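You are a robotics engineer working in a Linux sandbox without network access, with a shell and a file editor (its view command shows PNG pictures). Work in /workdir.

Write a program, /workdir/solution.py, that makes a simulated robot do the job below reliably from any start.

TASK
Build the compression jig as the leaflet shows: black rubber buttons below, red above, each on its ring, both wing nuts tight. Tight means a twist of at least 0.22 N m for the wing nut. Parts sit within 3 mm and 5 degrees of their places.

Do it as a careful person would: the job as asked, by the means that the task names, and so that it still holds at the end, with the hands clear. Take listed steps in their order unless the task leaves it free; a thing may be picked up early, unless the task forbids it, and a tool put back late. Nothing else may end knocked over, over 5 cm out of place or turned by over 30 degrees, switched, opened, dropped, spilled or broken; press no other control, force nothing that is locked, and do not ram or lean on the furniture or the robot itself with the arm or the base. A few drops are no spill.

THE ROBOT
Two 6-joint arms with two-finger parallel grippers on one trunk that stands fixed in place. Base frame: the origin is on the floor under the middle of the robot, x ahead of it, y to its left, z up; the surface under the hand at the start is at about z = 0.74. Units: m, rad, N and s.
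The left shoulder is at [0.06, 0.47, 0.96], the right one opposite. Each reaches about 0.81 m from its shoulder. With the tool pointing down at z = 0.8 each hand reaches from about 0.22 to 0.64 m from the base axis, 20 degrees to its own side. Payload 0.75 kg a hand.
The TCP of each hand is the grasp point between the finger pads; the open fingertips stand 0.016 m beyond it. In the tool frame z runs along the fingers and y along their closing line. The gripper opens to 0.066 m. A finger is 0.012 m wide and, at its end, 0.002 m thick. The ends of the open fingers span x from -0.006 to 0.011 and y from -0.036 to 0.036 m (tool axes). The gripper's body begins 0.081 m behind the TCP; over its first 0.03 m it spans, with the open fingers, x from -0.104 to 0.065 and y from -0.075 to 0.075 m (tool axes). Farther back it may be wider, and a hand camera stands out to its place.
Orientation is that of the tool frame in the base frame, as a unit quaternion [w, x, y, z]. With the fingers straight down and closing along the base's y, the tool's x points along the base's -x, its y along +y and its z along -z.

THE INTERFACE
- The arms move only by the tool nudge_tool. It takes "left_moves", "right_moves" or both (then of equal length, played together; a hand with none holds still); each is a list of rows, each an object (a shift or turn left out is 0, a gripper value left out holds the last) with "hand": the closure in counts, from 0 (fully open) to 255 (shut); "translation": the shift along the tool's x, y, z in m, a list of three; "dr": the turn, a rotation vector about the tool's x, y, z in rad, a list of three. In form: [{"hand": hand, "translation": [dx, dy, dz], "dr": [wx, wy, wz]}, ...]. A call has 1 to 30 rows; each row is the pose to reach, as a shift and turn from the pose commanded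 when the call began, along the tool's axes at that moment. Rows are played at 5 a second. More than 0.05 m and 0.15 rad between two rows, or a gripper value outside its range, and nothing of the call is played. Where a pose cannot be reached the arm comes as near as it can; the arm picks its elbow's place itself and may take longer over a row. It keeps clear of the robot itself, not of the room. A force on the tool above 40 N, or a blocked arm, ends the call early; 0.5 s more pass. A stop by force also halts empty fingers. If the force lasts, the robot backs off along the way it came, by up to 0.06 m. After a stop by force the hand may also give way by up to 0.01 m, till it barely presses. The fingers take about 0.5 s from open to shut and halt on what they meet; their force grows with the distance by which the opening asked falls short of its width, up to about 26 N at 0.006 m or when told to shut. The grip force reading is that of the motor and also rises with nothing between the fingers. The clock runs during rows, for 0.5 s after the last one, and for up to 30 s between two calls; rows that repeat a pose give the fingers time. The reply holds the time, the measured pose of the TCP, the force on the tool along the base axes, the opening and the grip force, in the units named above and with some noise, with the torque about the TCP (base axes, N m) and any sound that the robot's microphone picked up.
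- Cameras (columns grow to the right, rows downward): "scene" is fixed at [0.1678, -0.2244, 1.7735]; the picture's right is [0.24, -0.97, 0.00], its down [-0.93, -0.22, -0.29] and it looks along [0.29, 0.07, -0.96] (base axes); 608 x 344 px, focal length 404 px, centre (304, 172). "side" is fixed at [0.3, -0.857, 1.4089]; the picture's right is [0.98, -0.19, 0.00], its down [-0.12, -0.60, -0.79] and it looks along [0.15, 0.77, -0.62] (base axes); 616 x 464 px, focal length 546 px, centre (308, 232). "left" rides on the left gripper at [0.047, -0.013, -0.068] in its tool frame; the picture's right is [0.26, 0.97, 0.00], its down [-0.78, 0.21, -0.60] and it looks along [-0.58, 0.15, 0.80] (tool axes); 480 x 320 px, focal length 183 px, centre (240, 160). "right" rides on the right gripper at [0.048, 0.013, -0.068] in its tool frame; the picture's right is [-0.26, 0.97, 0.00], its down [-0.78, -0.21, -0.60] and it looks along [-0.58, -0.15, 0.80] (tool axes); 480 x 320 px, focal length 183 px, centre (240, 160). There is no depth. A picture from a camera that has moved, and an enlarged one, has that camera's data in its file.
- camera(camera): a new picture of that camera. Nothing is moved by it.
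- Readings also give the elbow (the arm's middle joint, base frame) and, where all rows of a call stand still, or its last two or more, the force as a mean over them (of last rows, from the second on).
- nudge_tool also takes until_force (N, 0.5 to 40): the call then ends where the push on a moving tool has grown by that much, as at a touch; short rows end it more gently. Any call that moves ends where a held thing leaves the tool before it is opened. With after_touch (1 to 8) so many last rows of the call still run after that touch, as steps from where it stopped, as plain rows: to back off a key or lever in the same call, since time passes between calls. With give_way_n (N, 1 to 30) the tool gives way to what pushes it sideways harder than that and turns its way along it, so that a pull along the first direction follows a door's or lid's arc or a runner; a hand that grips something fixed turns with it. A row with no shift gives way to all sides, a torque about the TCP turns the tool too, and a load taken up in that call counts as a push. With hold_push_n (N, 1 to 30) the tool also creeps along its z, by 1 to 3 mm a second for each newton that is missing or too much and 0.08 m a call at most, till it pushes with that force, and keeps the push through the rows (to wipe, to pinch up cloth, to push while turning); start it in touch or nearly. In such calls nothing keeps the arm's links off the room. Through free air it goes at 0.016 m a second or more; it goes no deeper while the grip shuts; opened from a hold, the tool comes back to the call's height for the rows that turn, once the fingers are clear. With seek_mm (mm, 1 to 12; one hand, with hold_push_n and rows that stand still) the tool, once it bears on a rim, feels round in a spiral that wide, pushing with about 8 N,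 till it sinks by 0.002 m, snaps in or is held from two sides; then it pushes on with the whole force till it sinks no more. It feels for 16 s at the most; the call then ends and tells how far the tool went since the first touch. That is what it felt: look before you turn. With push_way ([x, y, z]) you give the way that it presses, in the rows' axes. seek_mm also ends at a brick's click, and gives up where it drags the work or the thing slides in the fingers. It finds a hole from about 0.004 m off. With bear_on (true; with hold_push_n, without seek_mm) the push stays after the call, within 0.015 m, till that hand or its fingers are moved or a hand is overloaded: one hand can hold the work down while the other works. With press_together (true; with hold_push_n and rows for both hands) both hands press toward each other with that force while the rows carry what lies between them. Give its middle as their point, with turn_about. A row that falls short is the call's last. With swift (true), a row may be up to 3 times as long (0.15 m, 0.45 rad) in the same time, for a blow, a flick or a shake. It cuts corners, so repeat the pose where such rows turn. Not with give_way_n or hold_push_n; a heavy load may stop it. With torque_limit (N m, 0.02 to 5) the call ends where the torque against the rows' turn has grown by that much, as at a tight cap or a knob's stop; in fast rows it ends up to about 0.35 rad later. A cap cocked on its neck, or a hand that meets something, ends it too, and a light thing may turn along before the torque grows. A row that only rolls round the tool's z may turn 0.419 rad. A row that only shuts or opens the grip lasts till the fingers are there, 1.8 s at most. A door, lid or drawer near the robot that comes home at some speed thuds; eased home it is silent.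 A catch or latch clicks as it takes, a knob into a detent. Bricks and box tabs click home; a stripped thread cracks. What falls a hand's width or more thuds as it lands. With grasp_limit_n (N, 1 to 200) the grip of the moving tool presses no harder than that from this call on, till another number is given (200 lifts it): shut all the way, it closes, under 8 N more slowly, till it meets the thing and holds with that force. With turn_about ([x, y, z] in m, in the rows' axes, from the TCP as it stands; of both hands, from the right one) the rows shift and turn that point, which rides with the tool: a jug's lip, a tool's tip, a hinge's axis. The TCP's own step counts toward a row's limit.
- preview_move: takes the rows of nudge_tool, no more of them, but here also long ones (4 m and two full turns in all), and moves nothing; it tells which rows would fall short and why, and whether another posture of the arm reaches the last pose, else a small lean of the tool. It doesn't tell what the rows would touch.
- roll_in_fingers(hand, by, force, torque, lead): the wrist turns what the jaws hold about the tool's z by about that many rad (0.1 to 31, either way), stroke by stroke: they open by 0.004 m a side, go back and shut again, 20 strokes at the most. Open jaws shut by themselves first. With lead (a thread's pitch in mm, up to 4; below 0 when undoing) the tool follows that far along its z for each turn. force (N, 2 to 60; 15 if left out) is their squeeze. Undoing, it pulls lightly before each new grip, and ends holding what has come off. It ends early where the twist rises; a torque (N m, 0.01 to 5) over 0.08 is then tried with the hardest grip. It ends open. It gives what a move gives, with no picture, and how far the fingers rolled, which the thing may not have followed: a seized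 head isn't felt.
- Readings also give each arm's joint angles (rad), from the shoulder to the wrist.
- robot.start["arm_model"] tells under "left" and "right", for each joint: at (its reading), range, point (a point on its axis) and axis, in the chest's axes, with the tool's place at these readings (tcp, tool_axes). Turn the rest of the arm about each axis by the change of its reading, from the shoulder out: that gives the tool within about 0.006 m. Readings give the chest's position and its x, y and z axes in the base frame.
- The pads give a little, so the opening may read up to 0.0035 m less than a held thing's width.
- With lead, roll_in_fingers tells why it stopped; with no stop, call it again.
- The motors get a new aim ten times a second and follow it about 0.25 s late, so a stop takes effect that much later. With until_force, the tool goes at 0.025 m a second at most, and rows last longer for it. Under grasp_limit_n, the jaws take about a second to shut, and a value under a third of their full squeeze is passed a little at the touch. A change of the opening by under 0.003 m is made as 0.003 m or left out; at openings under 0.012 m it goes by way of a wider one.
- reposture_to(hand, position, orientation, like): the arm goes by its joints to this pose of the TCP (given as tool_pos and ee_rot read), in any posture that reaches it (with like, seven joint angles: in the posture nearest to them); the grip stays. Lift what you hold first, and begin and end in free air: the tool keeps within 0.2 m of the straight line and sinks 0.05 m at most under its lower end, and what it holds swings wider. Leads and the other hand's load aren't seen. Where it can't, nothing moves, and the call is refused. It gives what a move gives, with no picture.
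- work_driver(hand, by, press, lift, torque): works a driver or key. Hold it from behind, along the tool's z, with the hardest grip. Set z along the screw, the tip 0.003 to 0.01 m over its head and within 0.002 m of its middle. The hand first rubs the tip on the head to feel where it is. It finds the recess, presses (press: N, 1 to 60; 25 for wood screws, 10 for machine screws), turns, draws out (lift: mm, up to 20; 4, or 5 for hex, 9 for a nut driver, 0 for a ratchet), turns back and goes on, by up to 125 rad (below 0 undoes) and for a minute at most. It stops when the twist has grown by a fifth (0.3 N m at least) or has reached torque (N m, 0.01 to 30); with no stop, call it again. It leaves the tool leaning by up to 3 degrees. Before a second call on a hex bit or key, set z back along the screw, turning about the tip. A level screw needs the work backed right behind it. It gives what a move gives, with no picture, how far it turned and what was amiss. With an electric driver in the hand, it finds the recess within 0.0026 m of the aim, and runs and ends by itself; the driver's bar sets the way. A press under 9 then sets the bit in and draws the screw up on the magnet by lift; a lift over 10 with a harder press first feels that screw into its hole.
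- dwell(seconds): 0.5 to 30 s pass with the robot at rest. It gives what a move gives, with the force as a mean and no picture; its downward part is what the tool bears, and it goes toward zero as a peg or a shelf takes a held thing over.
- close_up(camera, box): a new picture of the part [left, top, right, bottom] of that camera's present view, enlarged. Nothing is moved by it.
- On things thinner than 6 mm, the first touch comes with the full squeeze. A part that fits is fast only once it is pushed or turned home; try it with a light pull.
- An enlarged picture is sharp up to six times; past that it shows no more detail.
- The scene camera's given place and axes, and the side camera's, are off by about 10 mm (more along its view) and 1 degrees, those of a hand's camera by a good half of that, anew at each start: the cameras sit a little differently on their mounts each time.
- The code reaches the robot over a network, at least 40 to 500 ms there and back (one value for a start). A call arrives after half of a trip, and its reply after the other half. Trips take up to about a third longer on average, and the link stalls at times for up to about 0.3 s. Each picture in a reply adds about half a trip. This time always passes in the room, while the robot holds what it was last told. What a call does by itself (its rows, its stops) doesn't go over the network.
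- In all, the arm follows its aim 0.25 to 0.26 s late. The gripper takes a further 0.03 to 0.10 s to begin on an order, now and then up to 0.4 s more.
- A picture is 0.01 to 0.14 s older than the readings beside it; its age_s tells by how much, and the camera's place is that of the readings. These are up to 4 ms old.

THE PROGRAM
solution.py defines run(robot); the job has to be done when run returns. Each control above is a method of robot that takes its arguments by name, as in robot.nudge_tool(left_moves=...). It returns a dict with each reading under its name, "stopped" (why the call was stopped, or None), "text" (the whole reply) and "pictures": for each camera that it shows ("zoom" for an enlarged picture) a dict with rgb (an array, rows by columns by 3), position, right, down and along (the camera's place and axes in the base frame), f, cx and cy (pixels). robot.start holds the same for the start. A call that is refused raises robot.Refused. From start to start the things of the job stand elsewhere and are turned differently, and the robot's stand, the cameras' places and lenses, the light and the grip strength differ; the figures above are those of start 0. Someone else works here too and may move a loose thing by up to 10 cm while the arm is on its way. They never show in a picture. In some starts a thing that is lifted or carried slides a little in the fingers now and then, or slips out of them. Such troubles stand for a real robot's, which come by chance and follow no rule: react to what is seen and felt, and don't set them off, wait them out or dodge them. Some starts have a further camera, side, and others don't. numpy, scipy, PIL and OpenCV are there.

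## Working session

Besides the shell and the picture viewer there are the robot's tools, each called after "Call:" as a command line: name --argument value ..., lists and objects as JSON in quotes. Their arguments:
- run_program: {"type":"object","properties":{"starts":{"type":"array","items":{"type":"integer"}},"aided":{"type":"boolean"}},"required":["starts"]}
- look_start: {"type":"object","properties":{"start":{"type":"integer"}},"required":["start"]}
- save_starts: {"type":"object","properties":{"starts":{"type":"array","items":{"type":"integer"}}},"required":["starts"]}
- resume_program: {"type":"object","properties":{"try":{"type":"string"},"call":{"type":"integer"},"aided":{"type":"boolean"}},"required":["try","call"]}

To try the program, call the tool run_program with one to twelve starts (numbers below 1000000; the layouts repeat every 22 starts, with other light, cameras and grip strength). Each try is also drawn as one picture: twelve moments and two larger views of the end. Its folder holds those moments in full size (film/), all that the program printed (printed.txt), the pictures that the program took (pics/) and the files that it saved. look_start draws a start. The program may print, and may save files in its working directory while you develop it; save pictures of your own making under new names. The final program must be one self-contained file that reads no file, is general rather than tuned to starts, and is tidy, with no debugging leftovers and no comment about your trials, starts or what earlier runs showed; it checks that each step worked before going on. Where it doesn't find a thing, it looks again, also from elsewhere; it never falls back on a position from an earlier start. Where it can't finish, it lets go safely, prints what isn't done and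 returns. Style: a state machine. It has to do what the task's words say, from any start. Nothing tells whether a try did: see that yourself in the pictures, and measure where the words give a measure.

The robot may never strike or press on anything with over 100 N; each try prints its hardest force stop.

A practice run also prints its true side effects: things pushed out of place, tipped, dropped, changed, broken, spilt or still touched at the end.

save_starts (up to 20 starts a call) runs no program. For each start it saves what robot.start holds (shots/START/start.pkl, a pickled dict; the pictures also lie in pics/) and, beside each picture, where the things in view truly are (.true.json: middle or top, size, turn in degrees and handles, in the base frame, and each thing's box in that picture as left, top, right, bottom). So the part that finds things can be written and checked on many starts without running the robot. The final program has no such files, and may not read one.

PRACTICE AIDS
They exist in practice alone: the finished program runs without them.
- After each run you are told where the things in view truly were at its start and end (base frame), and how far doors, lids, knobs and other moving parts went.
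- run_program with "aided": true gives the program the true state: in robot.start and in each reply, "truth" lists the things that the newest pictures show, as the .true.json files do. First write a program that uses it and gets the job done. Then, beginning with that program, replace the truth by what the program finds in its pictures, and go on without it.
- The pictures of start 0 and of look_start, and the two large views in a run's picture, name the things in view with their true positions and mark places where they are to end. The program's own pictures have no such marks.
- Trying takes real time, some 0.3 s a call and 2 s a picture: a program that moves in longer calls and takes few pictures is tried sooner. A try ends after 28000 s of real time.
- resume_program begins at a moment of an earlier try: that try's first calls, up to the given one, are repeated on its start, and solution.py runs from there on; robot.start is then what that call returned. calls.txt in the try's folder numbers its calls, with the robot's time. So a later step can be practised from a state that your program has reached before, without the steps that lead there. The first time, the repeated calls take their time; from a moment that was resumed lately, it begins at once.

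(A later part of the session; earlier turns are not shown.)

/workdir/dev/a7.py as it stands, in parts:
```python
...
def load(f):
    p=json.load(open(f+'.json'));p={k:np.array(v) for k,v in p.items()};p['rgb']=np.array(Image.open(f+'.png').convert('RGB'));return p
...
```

```bash
cd /workdir; awk '/CHOOSE nut/{f=1} f' runs/021_start5/trace.txt | cut -c1-200 | head -120
```

```text
1121 #616 CHOOSE nut
1121 #616 FETCH
1126 #618    loose nut trust0.78 [ 507.8 -111.9  759. ] err[-8.2 -0.9 -1. ] tilt87/90
1126 #618    take nut right grip 1 lean0 q [0.7 1.1 0.8 0.  1.3 0.8]
1139 #625    settled [ 0.9  0.8 -0.4 -0.1 -0.5  0.1]
1145 #628    shut w37.7 miss [ 1.9  2.5 -0.6]
1147 #630    held nut trust0.75 H[ 6.9 -0.2  7.1] pitch-89 w37.7 err[-7.5  0.2 -0.5] tilt88/90
1147 #630 SET_DOWN
1147 #630     lean0 q [0.2 0.3 2.2 0.  0.6 0.2]
1153 #632    held nut trust0.73 H[ 6.9 -0.   6.6] pitch-88 w37.7 err[-4.7  0.1 -0.1] tilt88/90
1162 #637    loose nut trust0.81 [ 363.3 -407.7  759.9] err[-5.7 -0.7 -0.1] tilt87/90
1162 #637 FETCH
1165 #639    loose nut trust0.78 [ 363.6 -407.9  757.7] err[-5.4 -0.9 -2.3] tilt90/90
1165 #639    take nut right grip 1 lean35 q [0.2 0.7 1.7 0.1 1.3 0.1]
1168 #640    settled [ 0.5 -0.  -0.8 -0.2  0.  -0.1]
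1174 #643    shut w38.3 miss [ 0.9  2.5 -0.7]
1177 #645    held nut trust0.77 H[ 5.5  0.  11.3] pitch-62 w38.3 err[-5.1 -0.8 -1.5] tilt84/90
1177 #645 SET_DOWN
1177 #645     lean-40 q [ 0.6  1.   1.  -0.5  1.6  2.3]
1183 #647    held nut trust0.84 H[ 5.6  0.2 10.8] pitch-56 w38.3 err[-7.   0.2 -0.4] tilt16/16
1192 #652    loose nut trust0.85 [ 508.2 -271.9  760.5] err[-7.8  0.1 -1.5] tilt1/0
1192 #652 FETCH
1197 #654    loose nut trust0.74 [ 508.6 -271.9  760.7] err[-7.4  0.1 -1.3] tilt2/0
1197 #654    take nut right grip 0 lean0 q [0.4 0.7 1.4 0.  1.  0.7]
1200 #655    settled [-0.6  0.6 -1.1 -0.  -0.1  0.2]
1206 #658    settled [-1.3  0.1 -0.6  0.   0.2  0. ]
1209 #660    shut w15.2 miss [ 1.   0.6 -0.6]
1211 #662    held nut trust0.81 H[0.9 0.2 7.2] pitch-2 w15.2 err[-6.9 -0.2 -0.6] tilt1/1
1211 #662 SEAT
1211 #662     lean0 q [1.  0.6 1.5 0.  1.1 0.7]
1217 #664    held nut trust0.87 H[1.2 0.2 6.4] pitch-2 w15.2 err[-8.4 -0.9  1.6] tilt2/1
1217 #665    base base trust0.90 [368.2 -54.  764.6] err[-8.8 -1. ] yaw-0.1
1220 #667    held nut trust0.84 H[1.3 0.3 6.5] pitch-2 w15.2 err[-8.5 -0.4  1.6] tilt1/2 inbase[-69.4  -1.2  69.6]
1224 #669    settled [-0.1  0.4  0.9  0.2  0.5  0.1]
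1227 #671    held nut trust0.82 H[1.3 0.4 5.4] pitch-8 w15.2 err[-8.3 -0.6  2.4] tilt7/4 inbase[-70.1   0.2  65.4]
1230 #673    held nut trust0.79 H[0.9 0.4 5.9] pitch-7 w15.2 err[-8.1 -1.   1.7] tilt1/3 inbase[-68.7   1.5  71.6]
1234 #675    settled [-0.1 -0.3  0.3 -0.  -0.1 -0.1]
1237 #677    held nut trust0.81 H[1.2 0.4 5.9] pitch-9 w15.2 err[-9.  -0.9  1.4] tilt3/2 inbase[-71.1  -0.9  59.3]
1244 #680 INSPECT
1246 #682    base base trust0.82 [368.7 -54.  764.7] err[-8.3 -1. ] yaw-0.1
1246 #683    seated nut trust0.77 off[-0.2  0.1 -0.4] err[-8.2 -0.5  1.9] tilt2/0
1246 #683 CHOOSE nut
1246 #683 FETCH
1253 #685    loose nut trust0.77 [ 621.6 -398.1  755.9] notruth
1253 #685    take nut right grip 1 lean0 q [ 0.1  1.   0.9 -0.   1.2 -0.6]
1258 #687    settled [-0.1 -0.1 -0.4 -0.3 -0.1 -0.1]
1264 #690    shut w37.8 miss [ 0.2  0.5 -1.7]
1266 #692    held nut trust0.71 H[ 6.4 -0.1  8. ] pitch-88 w37.8 notruth
1266 #692 SET_DOWN
1266 #692     lean0 q [0.6 0.4 2.  0.  0.7 0.1]
1272 #694    held nut trust0.73 H[ 6.5 -0.   7.7] pitch-88 w37.8 notruth
1281 #699    loose nut trust0.80 [ 361.6 -270.5  758.4] notruth
1281 #699 FETCH
1284 #701    loose nut trust0.78 [ 360.5 -271.2  757.9] notruth
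1284 #701    take nut right grip 1 lean35 q [0.6 0.8 1.5 0.  1.5 0. ]
1287 #702    settled [ 0.4  0.6 -0.3  0.1  0.2  0.3]
1292 #705    shut w38.5 miss [-1.   2.6 -0.1]
1295 #706   STOP nudge_tool stopped in row 5 (right hand): the held thing left the tool; the commanded pose is now the measured one
1295 #706 !! SETBACK the right arm was stopped: stopped in row 5 (right hand): the held thing left the tool; the commanded pose is now the measured one
1295 #706 RECOVER
1300 #708 SURVEY
1306 #717    survey 1 [('nut', [359.0, -268.0, 759.0], 81)] base [368.6 -54.4   3.1]
1306 #717 CHOOSE nut
1306 #717 FETCH
1319 #719    loose nut trust0.78 [ 359.7 -267.2  758.1] notruth
1319 #719    take nut right grip 1 lean35 q [ 0.6  0.8  1.5 -0.   1.5 -0.1]
1324 #721    settled [ 1.1 -0.2  1.8  0.5 -0.  -0.1]
1330 #724    shut w38.4 miss [0.2 2.9 0.1]
1333 #725   STOP nudge_tool stopped in row 5 (right hand): the held thing left the tool; the commanded pose is now the measured one
1333 #725 !! SETBACK the right arm was stopped: stopped in row 5 (right hand): the held thing left the tool; the commanded pose is now the measured one
1333 #725 RECOVER
1338 #727 SURVEY
1344 #736    survey 1 [('nut', [589.0, 180.0, 769.0], 58)] base [368.4 -54.    2.9]
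1344 #736 CHOOSE nut
1344 #736 FETCH
1358 #738 !! SETBACK the nut is not where it was
1358 #738    loose nut trust0.47 [595.2 186.2 768. ] notruth
1358 #738 RECOVER
1364 #740 SURVEY
1370 #748    survey 1 [('nut', [502.0, 92.0, 770.0], 79)] base [368.6 -54.3   3. ]
1370 #748 CHOOSE nut
1370 #748 FETCH
1385 #750 !! SETBACK the nut is not where it was
1385 #750    loose nut trust0.47 [515.2  88.8 759. ] notruth
1385 #750 RECOVER
1385 #750 STOPPED BY OPTS
1385 #750 END cpu 54
```

```bash
cd /workdir; ls runs/021_start5 | tail -42 | tr '\n' ' '; sed -n '/^70[0-9] /p;/^72[0-6] /p' runs/021_start5/full.txt | cut -c1-190; awk '/CHOOSE nut/{f=1} f' runs/021_start0/trace.txt | cut -c1-200 | head -40
```

```text
s0664_held_nut.jpg s0665_base_base.jpg s0667_held_nut.jpg s0671_held_nut.jpg s0673_held_nut.jpg s0677_held_nut.jpg s0682_base_base.jpg s0683_seated_nut.jpg s0685_loose_nut.jpg s0692_held_nut.jpg s0694_held_nut.jpg s0699_loose_nut.jpg s0701_loose_nut.jpg s0719_loose_nut.jpg s0738_loose_nut.jpg s0750_loose_nut.jpg snap0050.pkl snap0060.pkl snap0087.pkl snap0113.pkl snap0147.pkl snap0171.pkl snap0197.pkl snap0224.pkl snap0247.pkl snap0274.pkl snap0354.pkl snap0387.pkl snap0439.pkl snap0468.pkl snap0492.pkl snap0521.pkl snap0555.pkl snap0577.pkl snap0616.pkl snap0683.pkl snap0717.pkl snap0736.pkl snap0748.pkl solution.py trace.txt views.pkl 700 1283.9 r 7 p [372.3, -257.4, 811.6] F [-4.1, -0.7, -0.4] T [0.14, -0.1, -0.09] w 48.6 q [0.548, 0.7, 0.0, 1.48, 0.093, 1.532, 0.077] 
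702 1286.9 r 6 p [371.9, -258.8, 783.8] F [-0.3, -0.5, -1.1] T [0.04, -0.16, -0.03] w 48.6 q [0.545, 0.756, 0.0, 1.485, 0.098, 1.475, 0.07] 
703 1289.4 r 8 p [371.5, -259.5, 766.0] F [0.5, -1.0, 6.6] T [-0.05, 0.26, 0.1] w 48.5 q [0.543, 0.796, 0.0, 1.482, 0.096, 1.442, 0.072] 
704 1291.3 r 1 p [370.7, -256.8, 765.6] F [5.4, 3.5, 5.8] T [-0.01, 0.35, 0.15] w 38.5 q [0.548, 0.796, 0.0, 1.482, 0.103, 1.438, 0.072] 
705 1292.5 r 1 p [370.8, -256.8, 765.6] F [4.7, 3.2, 6.8] T [0.02, 0.33, 0.13] w 38.5 q [0.548, 0.794, 0.0, 1.482, 0.103, 1.438, 0.072] 
706 1295.1 r 8 p [369.5, -257.8, 790.9] F [-4.7, -2.8, 0.3] T [0.05, -0.15, 0.0] w 16.8 q [0.548, 0.738, 0.0, 1.494, 0.101, 1.485, 0.075] stopped in row 5 (right hand): the held thing left t
707 1296.8 r 3 p [369.8, -257.7, 790.7] F [-1.1, -1.4, -0.2] T [0.07, -0.14, -0.01] w 26.5 q [0.548, 0.738, 0.0, 1.494, 0.101, 1.484, 0.075] 
708 1300.0 r 11 p [371.7, -257.2, 878.4] F [4.8, 2.1, -1.5] T [-0.02, 0.09, -0.08] w 26.5 q [0.546, 0.567, 0.0, 1.464, 0.101, 1.658, 0.087] 
709 1301.0 r 0 p [371.7, -257.2, 878.4] F [0.2, 0.2, -1.7] T [-0.04, -0.03, 0.0] w 26.5 q [0.546, 0.565, 0.0, 1.464, 0.101, 1.658, 0.087] 
720 1322.6 r 7 p [368.6, -255.7, 785.8] F [-7.8, -5.5, 0.1] T [0.12, -0.14, -0.08] w 48.5 q [0.586, 0.75, 0.0, 1.487, 0.038, 1.478, -0.007] 
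721 1324.3 r 4 p [369.8, -254.7, 785.5] F [-0.2, 0.5, -1.6] T [-0.13, -0.01, -0.04] w 48.5 q [0.586, 0.75, 0.0, 1.485, 0.04, 1.473, -0.014] 
722 1326.8 r 8 p [369.7, -253.8, 765.1] F [0.7, -0.9, 6.0] T [0.03, 0.1, 0.1] w 48.5 q [0.59, 0.799, 0.0, 1.471, 0.037, 1.443, -0.012] 
723 1328.8 r 1 p [368.7, -251.7, 765.2] F [1.2, 1.5, 5.7] T [0.05, 0.34, 0.02] w 38.4 q [0.593, 0.799, 0.0, 1.471, 0.042, 1.442, -0.014] 
724 1329.9 r 1 p [369.0, -251.5, 765.3] F [0.8, 0.9, 5.3] T [0.09, 0.29, 0.04] w 38.4 q [0.593, 0.799, 0.0, 1.471, 0.042, 1.442, -0.014] 
725 1332.8 r 8 p [369.3, -250.9, 790.5] F [1.6, 0.6, -1.6] T [0.07, -0.12, 0.03] w 6.2 q [0.593, 0.744, 0.0, 1.478, 0.042, 1.485, -0.021] stopped in row 5 (right hand): the held thing left t
726 1334.5 r 3 p [369.1, -251.1, 790.6] F [0.8, 0.5, -1.9] T [0.09, -0.12, 0.0] w 16.0 q [0.593, 0.744, 0.0, 1.478, 0.042, 1.487, -0.021] 
 973 #658 CHOOSE nut
 973 #658 FETCH
 977 #660    loose nut trust0.87 [ 623.1 -274.1  758.6] err[-9.9 -3.1 -1.4] tilt87/90
 977 #660    take nut right grip 1 lean-40 q [ 0.5  0.9  1.3 -0.9  0.7  1.6]
 981 #662    settled [-0.5 -0.2  1.6  0.2  0.1 -0.2]
 986 #665    shut w38.5 miss [ 0.5  0.5 -0.1]
 988 #666   STOP nudge_tool stopped in row 5 (right hand): the held thing left the tool; the commanded pose is now the measured one
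 988 #666 !! SETBACK the right arm was stopped: stopped in row 5 (right hand): the held thing left the tool; the commanded pose is now the measured one
 988 #666 RECOVER
 992 #668 SURVEY
 998 #677    survey 2 [('nut', [513.0, -231.0, 760.0], 89), ('nut', [593.0, 92.0, 770.0], 80)] base [365.7 -41.1   8.6]
 998 #677 CHOOSE nut
 998 #677 FETCH
1010 #679 !! SETBACK the nut is not where it was
1010 #679    loose nut trust0.41 [596.6  87.6 777.7] notruth
1010 #679 RECOVER
1014 #681 SURVEY
1021 #689    survey 2 [('nut', [513.0, -231.0, 760.0], 89), ('nut', [508.0, 88.0, 769.0], 54)] base [366.1 -41.    8.5]
1021 #689 CHOOSE nut
1021 #689 FETCH
1031 #691    loose nut trust0.85 [ 513.2 -230.2  759.6] notruth
1031 #691    take nut right grip 1 lean-40 q [ 0.3  0.7  1.8  1.2  0.6 -2. ]
1035 #693    settled [-0.5 -0.1 -2.5 -0.4  0.2  0.6]
1040 #696    shut w38.5 miss [3.3 0.4 0.5]
1042 #698    held nut trust0.92 H[ 2.4  0.1 10.3] pitch51 w38.5 notruth
1042 #698 SET_DOWN
1042 #698     lean30 q [ 0.5  0.6  1.9 -0.3  1.1 -0.4]
1046 #700    held nut trust0.89 H[ 2.3  0.1 10.4] pitch51 w38.5 notruth
1054 #705    loose nut trust0.85 [ 362.  -365.3  761.6] notruth
1054 #705 FETCH
1058 #707    loose nut trust0.77 [ 361.1 -365.7  763. ] notruth
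1058 #707    take nut right grip 0 lean0 q [0.3 0.3 2.2 0.  0.6 1.1]
1061 #709    settled [-1.  -0.3 -2.4  0.3  0.2  0.2]
1065 #711    settled [-1.1  0.4 -1.   0.  -0.1  0.1]
1067 #713    shut w15.1 miss [ 0.1 -0.3 -1. ]
1069 #715    held nut trust0.87 H[0.8 0.1 7.1] pitch-2 w15.1 notruth
1069 #715 SEAT
1069 #715     lean0 q [1.1 0.6 1.5 0.  1.1 0.6]
1074 #717    held nut trust0.86 H[1.1 0.3 6.4] pitch-2 w15.1 notruth
1074 #718    base base trust0.90 [364.9 -40.9 765.4] err[-6.1 -0.9] yaw-0.3
```

View /workdir/runs/021_start5/film.png

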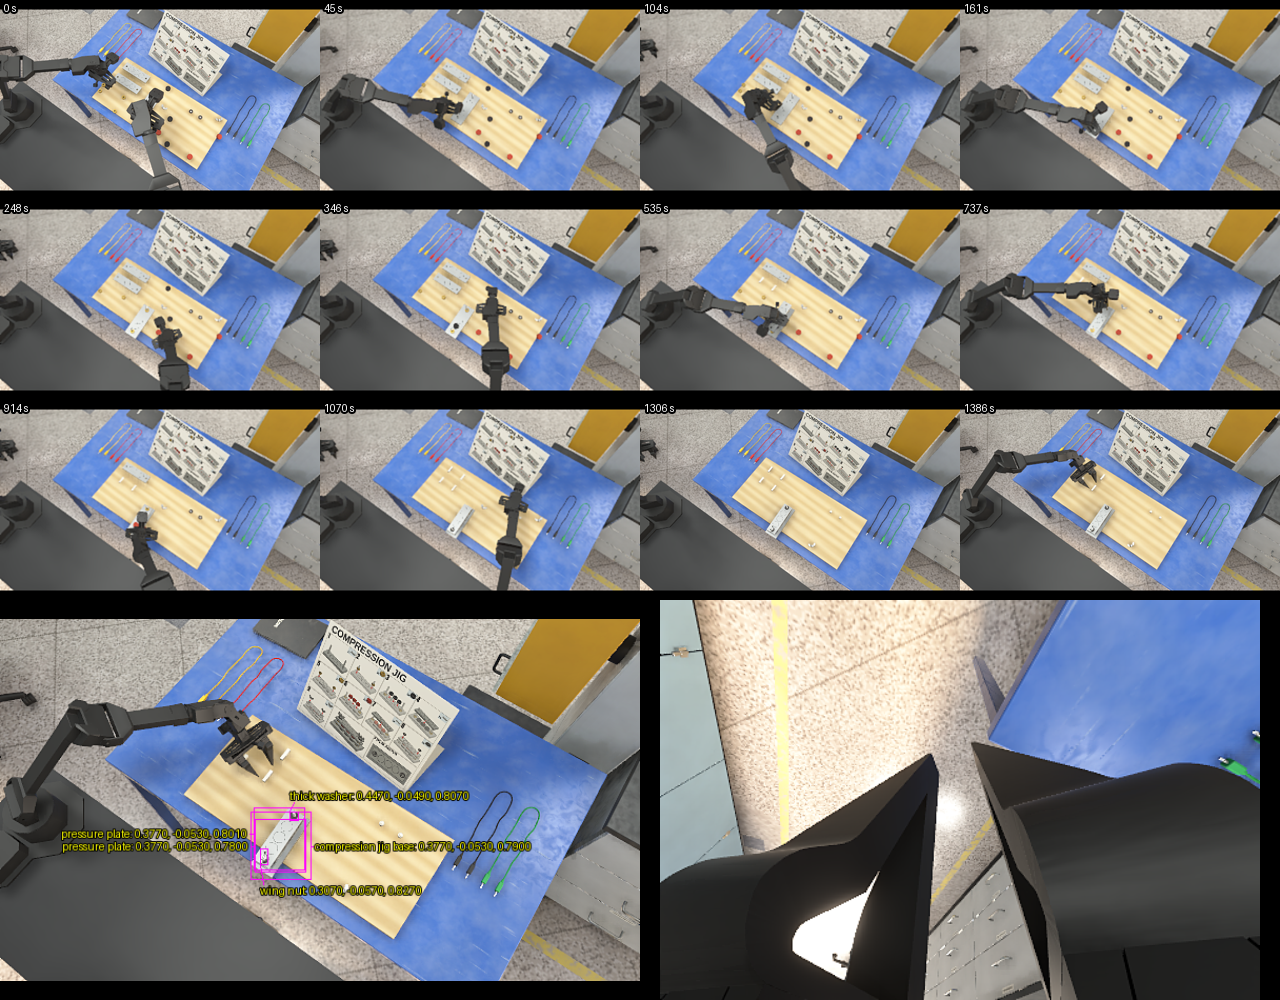

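```bash
cd /workdir; grep -n -B22 -A3 "cannot reach" runs/021_start1/trace.txt | cut -c1-170; grep -B8 -A14 "red is not to be" runs/021_start1/trace.txt | cut -c1-170
```

```text
108- 317 #181    settled [-0.6  0.4 -0.8  0.3  0.2 -0.1]
109- 320 #183    settled [ 0.3 -0.2  0.   0.1  0.  -0.1]
110- 320 #184    held black trust0.84 H[4.1 0.6 8.6] pitch19 w27.3 err[ 1.2 -0.1  0.6] tilt19/1 inbase[-36.7  -0.1   1.7]
111- 323 #185    settled [-0.5  0.2 -0.1  0.2  0.   0.1]
112- 329 #189    settled [-0.7  0.1  1.6 -0.1  0.4 -0.2]
113- 329 #190    held black trust0.91 H[2.5 0.1 9.4] pitch1 w27.3 err[ 1.6 -1.5 -0.4] tilt18/19 inbase[-34.9   0.4   4.6]
114- 333 #192 INSPECT
115- 336 #194    base base trust0.91 [415.5 -53.4 764.1] err[ 1.5 -2.4] yaw-0.2
116- 336 #195    seated black trust0.90 off[1.7 0.3 0. ] err[ 2.4 -2.4  0.2] tilt2/0
117- 336 #195 CHOOSE black
118- 336 #195 FETCH
119- 339 #197    loose black trust0.94 [ 363.8 -108.3  758. ] err[ 1.8 -2.3 -0. ] tilt2/0
120- 339 #197    take black right grip 0 lean0 q [0.9 0.7 1.5 0.  0.9 0.6]
121- 343 #199    settled [-0.3 -0.6 -1.7 -0.2 -0.2 -0.3]
122- 348 #202    settled [ 0.1 -0.4 -0.6 -0.3  0.   0.1]
123- 350 #204    shut w27.3 miss [ 0.4  0.7 -0.3]
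124- 353 #206    held black trust0.84 H[ 3.6 -0.   9.2] pitch0 w27.3 err[ 2.4 -2.2 -0.4] tilt3/1 inbase[-13.5  72.9  23.1]
125- 353 #206 SEAT
126- 353 #206     lean0 q [ 0.9  0.9  1.1 -0.   1.2 -1. ]
127- 358 #208    held black trust0.82 H[3.7 0.  9.1] pitch-1 w27.3 err[ 1.9 -1.4  0.6] tilt3/0 inbase[-39.   54.1  35.1]
128- 358 #209    base base trust0.91 [415.6 -53.3 764.6] err[ 1.6 -2.3] yaw-0.2
129- 362 #212    held black trust0.74 H[4.1 1.1 8. ] pitch40 w27.3 err[ 0.7 -1.9  0.6] tilt41/2 inbase[4.  1.8 6.4]
130: 362 #212 !! SETBACK the right arm cannot reach its goal
131- 362 #212 RECOVER
132- 366 #213 SURVEY
133- 375 #222    survey 12 [('black', [428.0, -450.0, 755.0], 41), ('nut', [624.0, -229.0, 760.0], 89), ('nut', [603.0, -89.0, 760.0], 90)] base [414.3 -52.6 125.6]
 888 #551    settled [ 0.2  0.9  0.6  0.1 -0.2 -0.1]
 895 #555    settled [-0.3 -0.3  2.3 -0.5  0.1  0.2]
 895 #556    held red trust0.91 H[4.1 0.1 9.3] pitch3 w27.3 err[ 1.4 -1.4 -0.1] tilt16/17 inbase[36.5  0.5 26. ]
 899 #558 INSPECT
 901 #560    base base trust0.88 [417.7 -54.3 764.3] err[ 2.7 -1.3] yaw-0.2
 901 #561    seated red trust0.91 off[ 0.4  0.3 -0.1] err[ 3.3 -1.2 -0.2] tilt1/0
 901 #562    seated red trust0.87 off[ 0.8 -1.7  0. ] err[ 2.6 -0.6 -0.2] tilt0/0
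 901 #563    seated red trust0.40 [392.8 -25.7 790. ] err[ 0.8 -1.7 -1. ] tilt1/0
 901 #563 !! SETBACK the red is not to be seen on its seat
 901 #563 RECOVER
 906 #565 SURVEY
 912 #573    survey 6 [('red', [613.0, 287.0, 754.0], 86), ('nut', [624.0, -229.0, 760.0], 88), ('nut', [603.0, -89.0, 760.0], 90)] base [415.4 -54.4 125.8]
 912 #573 CHOOSE red
 912 #573 FETCH
 923 #575    loose red trust0.77 [613.4 292.1 740.5] notruth
 923 #575 !! SETBACK no way is found to pick up the red
 923 #575 RECOVER
 928 #577 SURVEY
 933 #585    survey 6 [('red', [612.0, 287.0, 754.0], 90), ('nut', [624.0, -229.0, 760.0], 89), ('nut', [603.0, -89.0, 760.0], 90)] base [415.4 -54.4 125.8]
 933 #585 CHOOSE red
 933 #585 FETCH
 945 #587    loose red trust0.85 [614.1 291.9 739.8] notruth
 945 #587 !! SETBACK no way is found to pick up the red
```

```bash
cd /workdir; grep -B14 -A1 "cannot reach" runs/021_start4/trace.txt | cut -c1-170; grep -B16 -A1 "lie still" runs/021_start4/trace.txt | cut -c1-170;  grep -m1 -B42 "does not go onto" runs/021_start4/trace.txt | cut -c1-170
```

```text
 400 #261     lean10 q [0.8 1.  0.9 0.2 1.4 1. ]
 403 #263    held black trust0.92 H[ 5.5 -0.2 12. ] pitch-19 w27.0 err[ 4.7  3.6 -0.5] tilt29/30 inbase[-49.5  56.1  66.8]
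 403 #264    base base trust0.87 [377.  -36.4 763.7] err[4.  3.6] yaw0.3
 403 #264 SEAT
 403 #264     lean-20 q [ 1.   0.8  1.3 -0.4  0.9  1.2]
 407 #266    held black trust0.61 H[ 5.2 -0.3 12.7] pitch-17 w27.0 err[ 4.9  4.1 -1.1] tilt3/0 inbase[-43.5  54.6  29.4]
 407 #267    base base trust0.79 [376.4 -35.7 763.7] err[3.4 4.3] yaw0.2
 411 #270    held black trust0.65 H[ 7.7  1.1 11.9] pitch6 w27.0 err[ 2.3  4.8 -1. ] tilt23/4 inbase[35.4  1.   5.8]
 417 #273    settled [-0.7  0.6  1.7  0.2 -0.1  0.1]
 423 #277    settled [-0.4  2.3  2.1 -0.1 -0.7  0.1]
 423 #278    held black trust0.94 H[ 5.9 -0.1 11.2] pitch-7 w27.0 err[ 4.5  4.1 -0.1] tilt12/13 inbase[36.   1.   3.3]
 426 #280    settled [ 0.6  0.3 -0.2 -0.   0.1  0.1]
 429 #282    settled [-0.3 -0.1  0.1 -0.2  0.4 -0.2]
 429 #283    held black trust0.85 H[6.5 1.  9.4] pitch34 w27.0 err[4.  5.1 1. ] tilt41/1 inbase[38.7  1.1  3.8]
 429 #283 !! SETBACK the right arm cannot reach its goal
 429 #283 RECOVER
 461 #300 SEAT
 461 #300     lean-5 q [ 0.9  0.9  1.1 -0.1  1.1  0.7]
 464 #302    held black trust0.76 H[ 7.3  0.3 10.5] pitch15 w27.0 err[ 2.6  4.2 -0.4] tilt20/3 inbase[-47.1 -60.2  25.3]
 464 #303    base base trust0.88 [376.8 -36.7 763.6] err[3.8 3.3] yaw0.2
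 464 #303 SEAT
 464 #303     lean15 q [0.8 1.1 0.8 0.2 1.4 1. ]
 468 #305    held black trust0.90 H[ 5.9 -0.1 11.1] pitch-7 w27.0 err[ 5.2  4.4 -0.7] tilt22/23 inbase[-50.5  56.   64.5]
 468 #306    base base trust0.88 [377.5 -36.2 764.4] err[4.5 3.8] yaw0.3
 468 #306 SEAT
 468 #306     lean-5 q [ 0.9  0.9  1.1 -0.1  1.1  0.7]
 471 #308    held black trust0.76 H[ 7.3  0.2 10.5] pitch15 w27.0 err[3.1 4.8 1. ] tilt20/3 inbase[-45.  -56.8  27.9]
 471 #309    base base trust0.91 [376.8 -36.1 764.5] err[3.8 3.9] yaw0.2
 471 #309 SEAT
 471 #309     lean15 q [0.8 1.1 0.8 0.2 1.4 1. ]
 474 #311    held black trust0.93 H[ 5.9 -0.1 11.2] pitch-7 w27.0 err[ 5.   4.3 -0.8] tilt22/23 inbase[-49.7  54.2  63.4]
 474 #312    base base trust0.87 [377.5 -36.1 764.4] err[4.5 3.9] yaw0.3
 474 #312 !! SETBACK the black does not lie still in the fingers
 474 #312 RECOVER
 520 #340    held black trust0.83 H[ 5.1 -0.4 12.3] pitch-5 w27.0 err[ 5.3  3.3 -1.8] tilt3/1 inbase[37.1  0.6 -1.3]
 523 #342 INSPECT
 525 #344    base base trust0.88 [376.6 -36.6 764.6] err[3.6 3.4] yaw0.2
 525 #345    seated black trust0.88 off[-0.7  1.6 -0.1] err[4.3 4.4 0.4] tilt0/0
 525 #346    seated black trust0.85 off[0.2 0.3 0.2] err[3.8 3.7 0.8] tilt0/0
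 525 #347    seated black trust0.92 off[-0.6  0.2  0.2] err[3.8 3.4 0.8] tilt1/0
 525 #347 CHOOSE plate
 525 #347 FETCH
 538 #350    loose plate trust0.96 [602.9 242.8 766.1] err[2.9 2.8 0.1] tilt0/0
 538 #350    take plate left grip 0 lean-10 q [ 0.3  1.   0.8  0.2  1.2 -1.3]
 541 #352    settled [ 0.6 -0.3 -0.4 -0.3 -0.3  0. ]
 545 #354    settled [-0.9 -0.2 -0.2 -0.3  0.  -0.1]
 547 #356    shut w49.8 miss [-0.7  0.  -0.3]
 549 #358    held plate trust0.94 H[ 4.2 -0.3  7.9] pitch-11 w49.8 err[2.7 2.7 1.3] tilt1/1
 549 #358 SEAT
 549 #358     lean-10 q [ 1.1  1.   0.8 -0.2  1.2  1. ]
 554 #360    held plate trust0.96 H[ 4.2 -0.3  8.1] pitch-10 w49.8 err[4.5 0.6 1.1] tilt1/0
 554 #361    base base trust0.86 [377.1 -39.7 763.2] err[4.1 0.3] yaw0.4
 559 #364    held plate trust0.97 H[ 4.2 -0.3  8. ] pitch-10 w49.8 err[4.1 0.6 0.5] tilt1/1 inbase[-0.4  0.9 69.2]
 567 #369    settled [ 0.4 -0.   0.9 -0.1 -0.  -0. ]
 569 #371    held plate trust0.97 H[ 4.2 -0.3  8. ] pitch-11 w49.8 err[3.8 0.9 1. ] tilt0/0 inbase[ 1.6 -1.6 66.8]
 571 #373    held plate trust0.97 H[ 4.3 -0.3  8. ] pitch-11 w49.8 err[4.3 0.6 1.6] tilt1/1 inbase[ 1.7  1.2 68.4]
 573 #374    settled [-0.4  0.2 -0.8 -0.   0.6  0. ]
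 576 #376    held plate trust0.96 H[ 4.3 -0.3  8. ] pitch-11 w49.8 err[3.5 1.6 0.8] tilt0/0 inbase[ 1.3 -1.9 67.6]
 578 #378    held plate trust0.96 H[ 4.3 -0.3  8. ] pitch-11 w49.8 err[4.2 0.8 0.9] tilt1/1 inbase[-0.3  1.2 68.6]
 581 #380    settled [ 0.3 -0.4 -0.3 -0.4  0.2  0.1]
 583 #382    held plate trust0.97 H[ 4.3 -0.3  8. ] pitch-11 w49.8 err[4.3 0.7 1.1] tilt0/0 inbase[ 0.1 -2.  66.9]
 585 #384    held plate trust0.97 H[ 4.3 -0.3  8. ] pitch-11 w49.8 err[3.9 0.6 1. ] tilt1/1 inbase[ 0.5  0.1 69.8]
 594 #390    settled [-0.7 -0.5  1.3 -0.2 -0.  -0. ]
 597 #392    held plate trust0.97 H[ 4.3 -0.3  8. ] pitch-12 w49.8 err[4.1 1.1 0.8] tilt1/1 inbase[ 0.7 -0.5 66.6]
 598 #394    held plate trust0.97 H[ 4.3 -0.3  8. ] pitch-12 w49.8 err[4.4 1.  0.9] tilt1/1 inbase[-1.3  2.2 69.7]
 607 #400    settled [-0.1 -1.3 -1.4 -0.6 -0.2 -0.1]
 610 #402    held plate trust0.97 H[ 4.3 -0.3  8. ] pitch-13 w49.8 err[3.7 0.4 1.4] tilt1/1 inbase[ 0.3 -0.2 65.2]
 612 #404    held plate trust0.96 H[ 4.3 -0.3  8.1] pitch-13 w49.8 err[4.8 0.7 0.3] tilt1/1 inbase[-0.5 -0.9 70. ]
 621 #410    settled [-0.3 -0.7  1.4 -0.4 -0.2 -0.2]
 623 #412    held plate trust0.96 H[ 4.3 -0.3  8.1] pitch-13 w49.8 err[3.8 1.  1.1] tilt0/0 inbase[ 0.7 -2.7 66.8]
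 625 #414    held plate trust0.96 H[ 4.3 -0.3  8.1] pitch-13 w49.8 err[3.8 1.  0.4] tilt1/1 inbase[-1.7  1.2 68.2]
 634 #420    settled [-0.4  0.2  0.5  0.1  0.2 -0. ]
 637 #422    held plate trust0.97 H[ 4.3 -0.3  8.1] pitch-14 w49.8 err[3.7 0.9 1.2] tilt0/0 inbase[-1.6 -1.  67. ]
 639 #424    held plate trust0.97 H[ 4.3 -0.3  8.1] pitch-14 w49.8 err[3.8 1.  0.7] tilt1/1 inbase[ 0.2  1.4 71.5]
 648 #430    settled [-0.9 -0.5  0.2 -0.6 -0.1 -0.1]
 650 #432    held plate trust0.96 H[ 4.3 -0.3  8.1] pitch-14 w49.8 err[3.7 1.2 1. ] tilt0/0 inbase[ 2.5 -1.2 66.8]
 650 #432 !! SETBACK the plate does not go onto the stud
```

```bash
cd /workdir/runs/021_start4; python ../../mont.py 3 0.85 s0361_base_base.jpg s0364_held_plate.jpg s0371_held_plate.jpg s0270_held_black.jpg s0283_held_black.jpg s0302_held_black.jpg ../021_start1/s0212_held_black.jpg ../021_start1/s0184_held_black.jpg ../021_start1/s0563_seated_red.jpg; ls pics/m.png ../../pics/m.png 2>/dev/null -la; cat ../../mont.py
```

```text
-rw-r--r-- 1 agent agent 1035796 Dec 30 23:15 ../../pics/m.png
import sys
from PIL import Image, ImageDraw
def mont(files,out,cols=2,scale=1.0):
    ims=[Image.open(f).convert('RGB') for f in files]
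    w=int(max(i.width for i in ims)*scale);h=int(max(i.height for i in ims)*scale)
    rows=(len(ims)+cols-1)//cols
    W=Image.new('RGB',(w*cols,h*rows))
    for k,(i,f) in enumerate(zip(ims,files)):
        i=i.resize((int(i.width*scale),int(i.height*scale)),Image.LANCZOS)
        ImageDraw.Draw(i).text((3,3),f.split('/')[-1][:-4],fill=(255,0,255))
        W.paste(i,((k%cols)*w,(k//cols)*h))
    W.save(out)
if __name__=='__main__':
    mont(sys.argv[3:],'/workdir/pics/m.png',int(sys.argv[1]),float(sys.argv[2]))
```

View /workdir/pics/m.png

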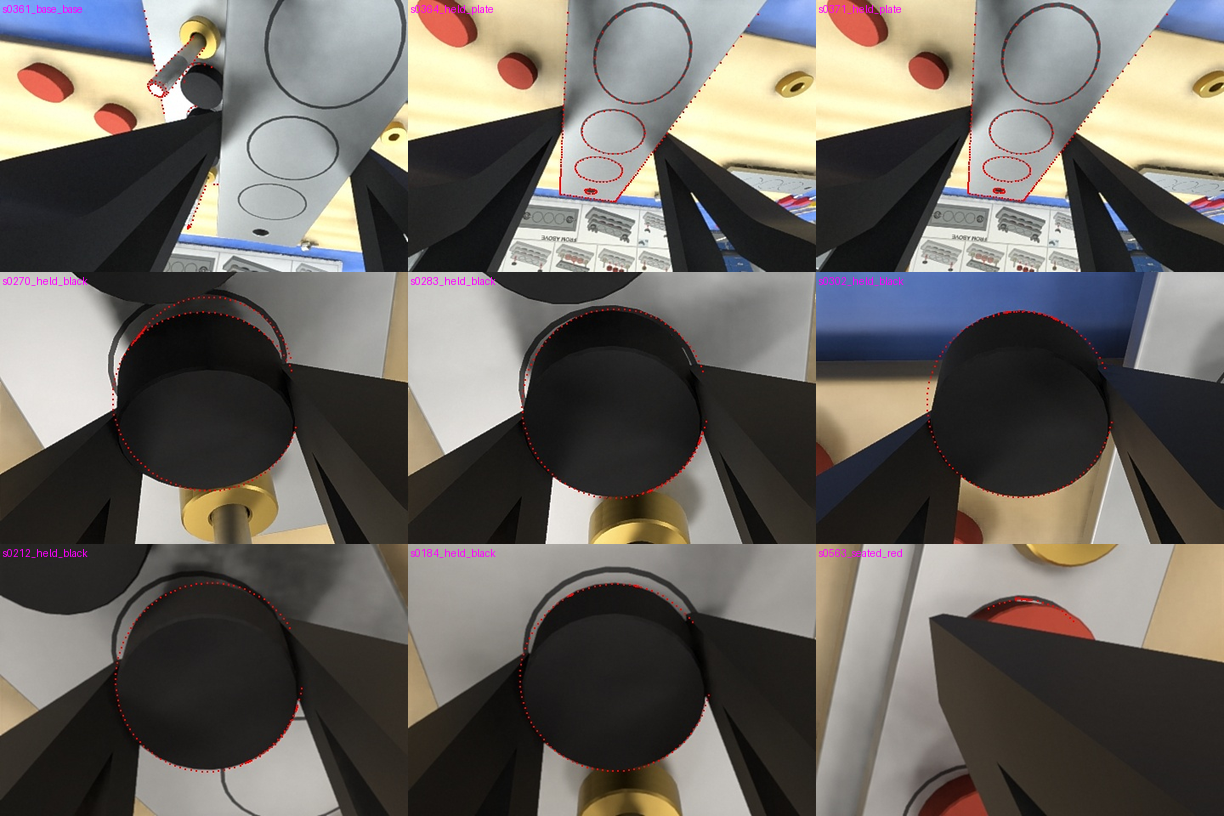

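```bash
cd /workdir; for s in 5 0 1; do echo == $s; awk '/CHOOSE/{f=($4=="plate")} f' runs/021_start$s/trace.txt | awk '/SEAT$/{g=1} /INSPECT/{g=0} g' | sed 's/held plate trust.* pitch/p/; s/w49.[0-9]//' | cut -c1-110 | awk '{$1="";print}' | head -64; done; python - <<'E'
import pickle
v=pickle.load(open('/workdir/runs/021_start4/views.pkl','rb'))
print([t for t in v[-5][6] if 'plate' in t['name'] or 'base' in t['name']])
E
```

```text
== 5
 #283 SEAT
 #283 lean15 q [ 1.1 1.1 0.8 -0.3 1.2 -1.9]
 #286 p15 err[-8.7 -1.2 0.9] tilt0/0 inbase[ 0.6 57. 86.9]
 #287 base base trust0.93 [367.4 -52. 764.5] err[-8.6 -1. ] yaw0.6
 #290 p15 err[-8.7 0.1 0. ] tilt0/1 inbase[ 0.8 -0.1 73.5]
 #296 settled [ 1.1 -2.5 4.3 -0.6 -0.1 -0.2]
 #298 p15 err[-8.6 -1.3 0.7] tilt0/0 inbase[ 0.8 -2.5 65.2]
 #300 p15 err[-8.7 -0.8 0.7] tilt1/0 inbase[-1.2 1.1 64.2]
 #306 settled [-0.6 -0.6 -2.2 -0.4 0.3 0. ]
 #308 p15 err[-9.1 -0.4 0.8] tilt1/1 inbase[ 1.2 -2.6 65.2]
 #310 p15 err[-8.3 -0.6 0.6] tilt0/0 inbase[ 1.1 -0.8 69.1]
 #316 settled [ 0.6 -0.9 0.8 0.7 0.4 -0. ]
 #318 p14 err[-8.7 -0.5 0.8] tilt0/0 inbase[ 1.7 -2.6 65.3]
 #320 p14 err[-9.2 -0.9 1.3] tilt0/1 inbase[-0.8 -1. 69.7]
 #322 settled [-0.1 -0.2 1.1 -0. 0.3 -0. ]
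 #324 p14 err[-8.7 -0.9 0.7] tilt0/1 inbase[-0.3 -2. 65.1]
 #326 p14 err[-8.9 0.1 1. ] tilt1/1 inbase[ 1.4 -3.2 74.5]
 #332 settled [-0.2 0.1 -0.6 0.5 0.5 0.1]
 #334 p14 err[-8.4 -0.5 0.9] tilt0/0 inbase[ 0.9 -2.6 67.4]
 #336 p14 err[-8.5 -0.5 0.8] tilt0/1 inbase[ 2. 1.3 69.3]
 #342 settled [-0.1 0.3 -1. -0.2 0.5 0.2]
 #344 p14 err[-8.9 -0.5 1.7] tilt1/1 inbase[ 0.6 0.3 60.2]
 #346 p15 err[-8.4 -0. 0.8] tilt1/1 inbase[ 0.9 -3.2 26.3]
 #349 p15 err[-9.1 -0.2 1.2] tilt0/0 inbase[ 0.4 -1.2 15.6]
 #536 SEAT
 #536 lean25 q [ 1.2 1. 0.9 -0.4 1.2 -1.8]
 #539 p26 err[-9.3 -1.3 1.1] tilt1/1
 #540 base base trust0.89 [368.3 -54.4 764.7] err[-8.7 -1.4] yaw-0.3
 #543 p25 err[-9.7 -0.5 0.6] tilt0/0 inbase[-0.9 2. 73.8]
 #546 settled [-0.3 0.1 -0.9 -0.1 -0.3 -0.1]
 #548 p25 err[-9.2 -0.5 0.7] tilt0/0 inbase[-0.5 -0.1 56. ]
 #550 p25 err[-9.6 -0.2 0.2] tilt0/0 inbase[-0.8 1.2 33.4]
== 0
 #272 SEAT
 #272 lean-10 q [ 1.1 1.1 0.7 -0.2 1.3 1.3]
 #274 p-10 err[-6. -0.6 0.2] tilt0/1
 #275 base base trust0.79 [365.6 -42.1 764.1] err[-6.4 -0.1] yaw-0.4
 #278 p-10 err[-6.3 -1.3 -0.5] tilt1/1 inbase[-0.2 3.1 66.4]
 #284 settled [-1.5 3. -3.2 0.1 -0.1 0. ]
 #286 p-8 err[-6.8 -1.7 -0.1] tilt2/2 inbase[-1. 0.8 62.8]
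 #288 p-8 err[-7. -1.2 0.4] tilt0/0 inbase[-1.5 -0.6 77.3]
 #294 settled [-0.5 0.6 1.3 0. 0.1 -0.1]
 #296 p-8 err[-6.6 -1.3 0.5] tilt0/0 inbase[ 0.1 -0. 63.5]
 #298 p-8 err[-6.9 -1.4 0.9] tilt1/1 inbase[-1.1 1.1 70.8]
 #300 settled [ 0.2 -0.2 0. -0. -0.1 -0.2]
 #302 p-8 err[-6.3 -1.1 0.2] tilt1/1 inbase[-1.6 0.5 64.1]
 #304 p-8 err[-7. -1.4 0.8] tilt1/1 inbase[-0.2 1. 71.7]
 #305 settled [-0.1 0.3 0.2 0.2 -0.3 -0.1]
 #307 p-8 err[-6.6 -1.6 -0.2] tilt1/1 inbase[ 0.1 0.8 62.7]
 #309 p-8 err[-6.5 -1.2 0.6] tilt0/0 inbase[-0.7 1.3 66.5]
 #313 settled [-0.3 0.1 -0.2 -0.1 -0.2 -0. ]
 #315 p-8 err[-6.6 -1.4 0.2] tilt0/0 inbase[ 0.1 -0.1 64.1]
 #317 p-8 err[-7.2 -1.8 -0.1] tilt0/0 inbase[ 0.3 -1.5 75.8]
 #323 settled [-0.3 1.4 -0. 0.3 0.1 0.1]
 #325 p-8 err[-6.7 -0.6 0.2] tilt0/0 inbase[-0.2 -1.3 65.1]
 #327 p-8 err[-6.6 -1.4 0. ] tilt1/1 inbase[-1.8 1.2 67.9]
 #329 settled [ 0.1 0.4 -0. 0.3 0.4 0.1]
 #331 p-8 err[-6.7 -1.5 0.1] tilt1/0 inbase[-0.4 -2.1 65. ]
 #333 p-8 err[-7.2 -1.6 0.1] tilt1/1 inbase[ 2.7 1.4 65. ]
 #336 settled [ 0.1 0.3 0.3 -0.4 -0.2 -0. ]
 #338 p-7 err[-7.2 -0.9 -0.4] tilt0/0 inbase[ 2.3 -0.9 67.5]
 #338 !! SETBACK the plate does not go onto the stud
 #338 RECOVER
 #339 SURVEY
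 #348 survey 10 [('red', [488.0, -459.0, 754.0], 89), ('nut', [513.0, -231.0, 760.0], 86), ('nut', [624
 #348 SEAT
 #348 lean-10 q [ 1.1 1.1 0.7 -0.2 1.3 1.3]
 #351 p-8 err[-5.9 -0.5 0.2] tilt2/2
 #352 base base trust0.80 [365. -40.8 763.8] err[-6. 0.2] yaw-0.2
 #355 p-7 err[-6.6 -0.9 0.5] tilt0/0 inbase[-1.4 0.3 75.7]
 #361 settled [ 0.3 0.1 -0.6 0.2 -0.7 -0. ]
 #363 p-7 err[-6.3 -0.9 1.5] tilt1/1 inbase[ 0.6 -2. 62.7]
 #365 p-7 err[-7.2 -1.6 0.5] tilt0/0 inbase[-1.2 -1.4 64.7]
 #371 settled [ 1. -1.8 -1.1 -0.5 -0.9 -0.2]
 #373 p-8 err[-6.5 -1.3 -0.1] tilt0/0 inbase[-0.4 -0.3 59.1]
 #375 p-8 err[-6.7 -1.5 0.7] tilt0/0 inbase[-0.7 -0.6 12.9]
 #585 SEAT
 #585 lean-25 q [ 1.2 1. 0.9 -0.5 1.2 1.5]
 #587 p-25 err[-6.1 -0.1 -0.1] tilt0/0
 #588 base base trust0.88 [364.6 -41.1 764.3] err[-6.4 -0.1] yaw-0.5
 #591 p-25 err[-6.8 -1.1 0.1] tilt1/1 inbase[-0.1 1.5 71.7]
 #595 settled [ 0.1 -0. 1. -0.4 -0.3 0.1]
 #597 p-25 err[-6.5 -1.6 -0.3] tilt0/1 inbase[-0.2 -0.1 59.3]
 #599 p-26 err[-7.4 -0.7 -0.3] tilt0/1 inbase[-0.1 -0.4 37.4]
== 1
 #340 SEAT
 #340 lean-15 q [ 1. 1.1 0.7 -0. 1.1 0. ]
 #342 p-15 err[ 2. -2. 1.6] tilt1/0
 #343 base base trust0.89 [416. -53.8 763.7] err[ 2. -2.8] yaw-0.1
 #346 p-15 err[ 1.9 -2. 0.7] tilt0/0 inbase[-0.6 -0.8 71.9]
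 #347 settled [-0. 0.4 0.9 0.3 0.2 0.1]
 #349 p-15 err[ 1.4 -2.2 0.2] tilt1/1 inbase[ 0.2 0.5 61.4]
 #351 p-16 err[ 1.4 -1.9 0.2] tilt0/0 inbase[-1.1 0.4 15.4]
[{'name': 'compression jig base', 'centre': [0.373, -0.04, 0.79], 'size': [0.19, 0.07, 0.077], 'yaw': 174.0, 'tilt': 0, 'foot_top_z': [0.752, 0.829]}, {'name': 'pressure plate', 'centre': [0.373, -0.034, 0.833], 'size': [0.17, 0.05, 0.008], 'yaw': -13.0, 'tilt': 0, 'foot_top_z': [0.829, 0.837]}, {'name': 'pressure plate', 'centre': [0.373, -0.04, 0.78], 'size': [0.17, 0.05, 0.008], 'yaw': -6.0, 'tilt': 0, 'foot_top_z': [0.776, 0.784]}]
```

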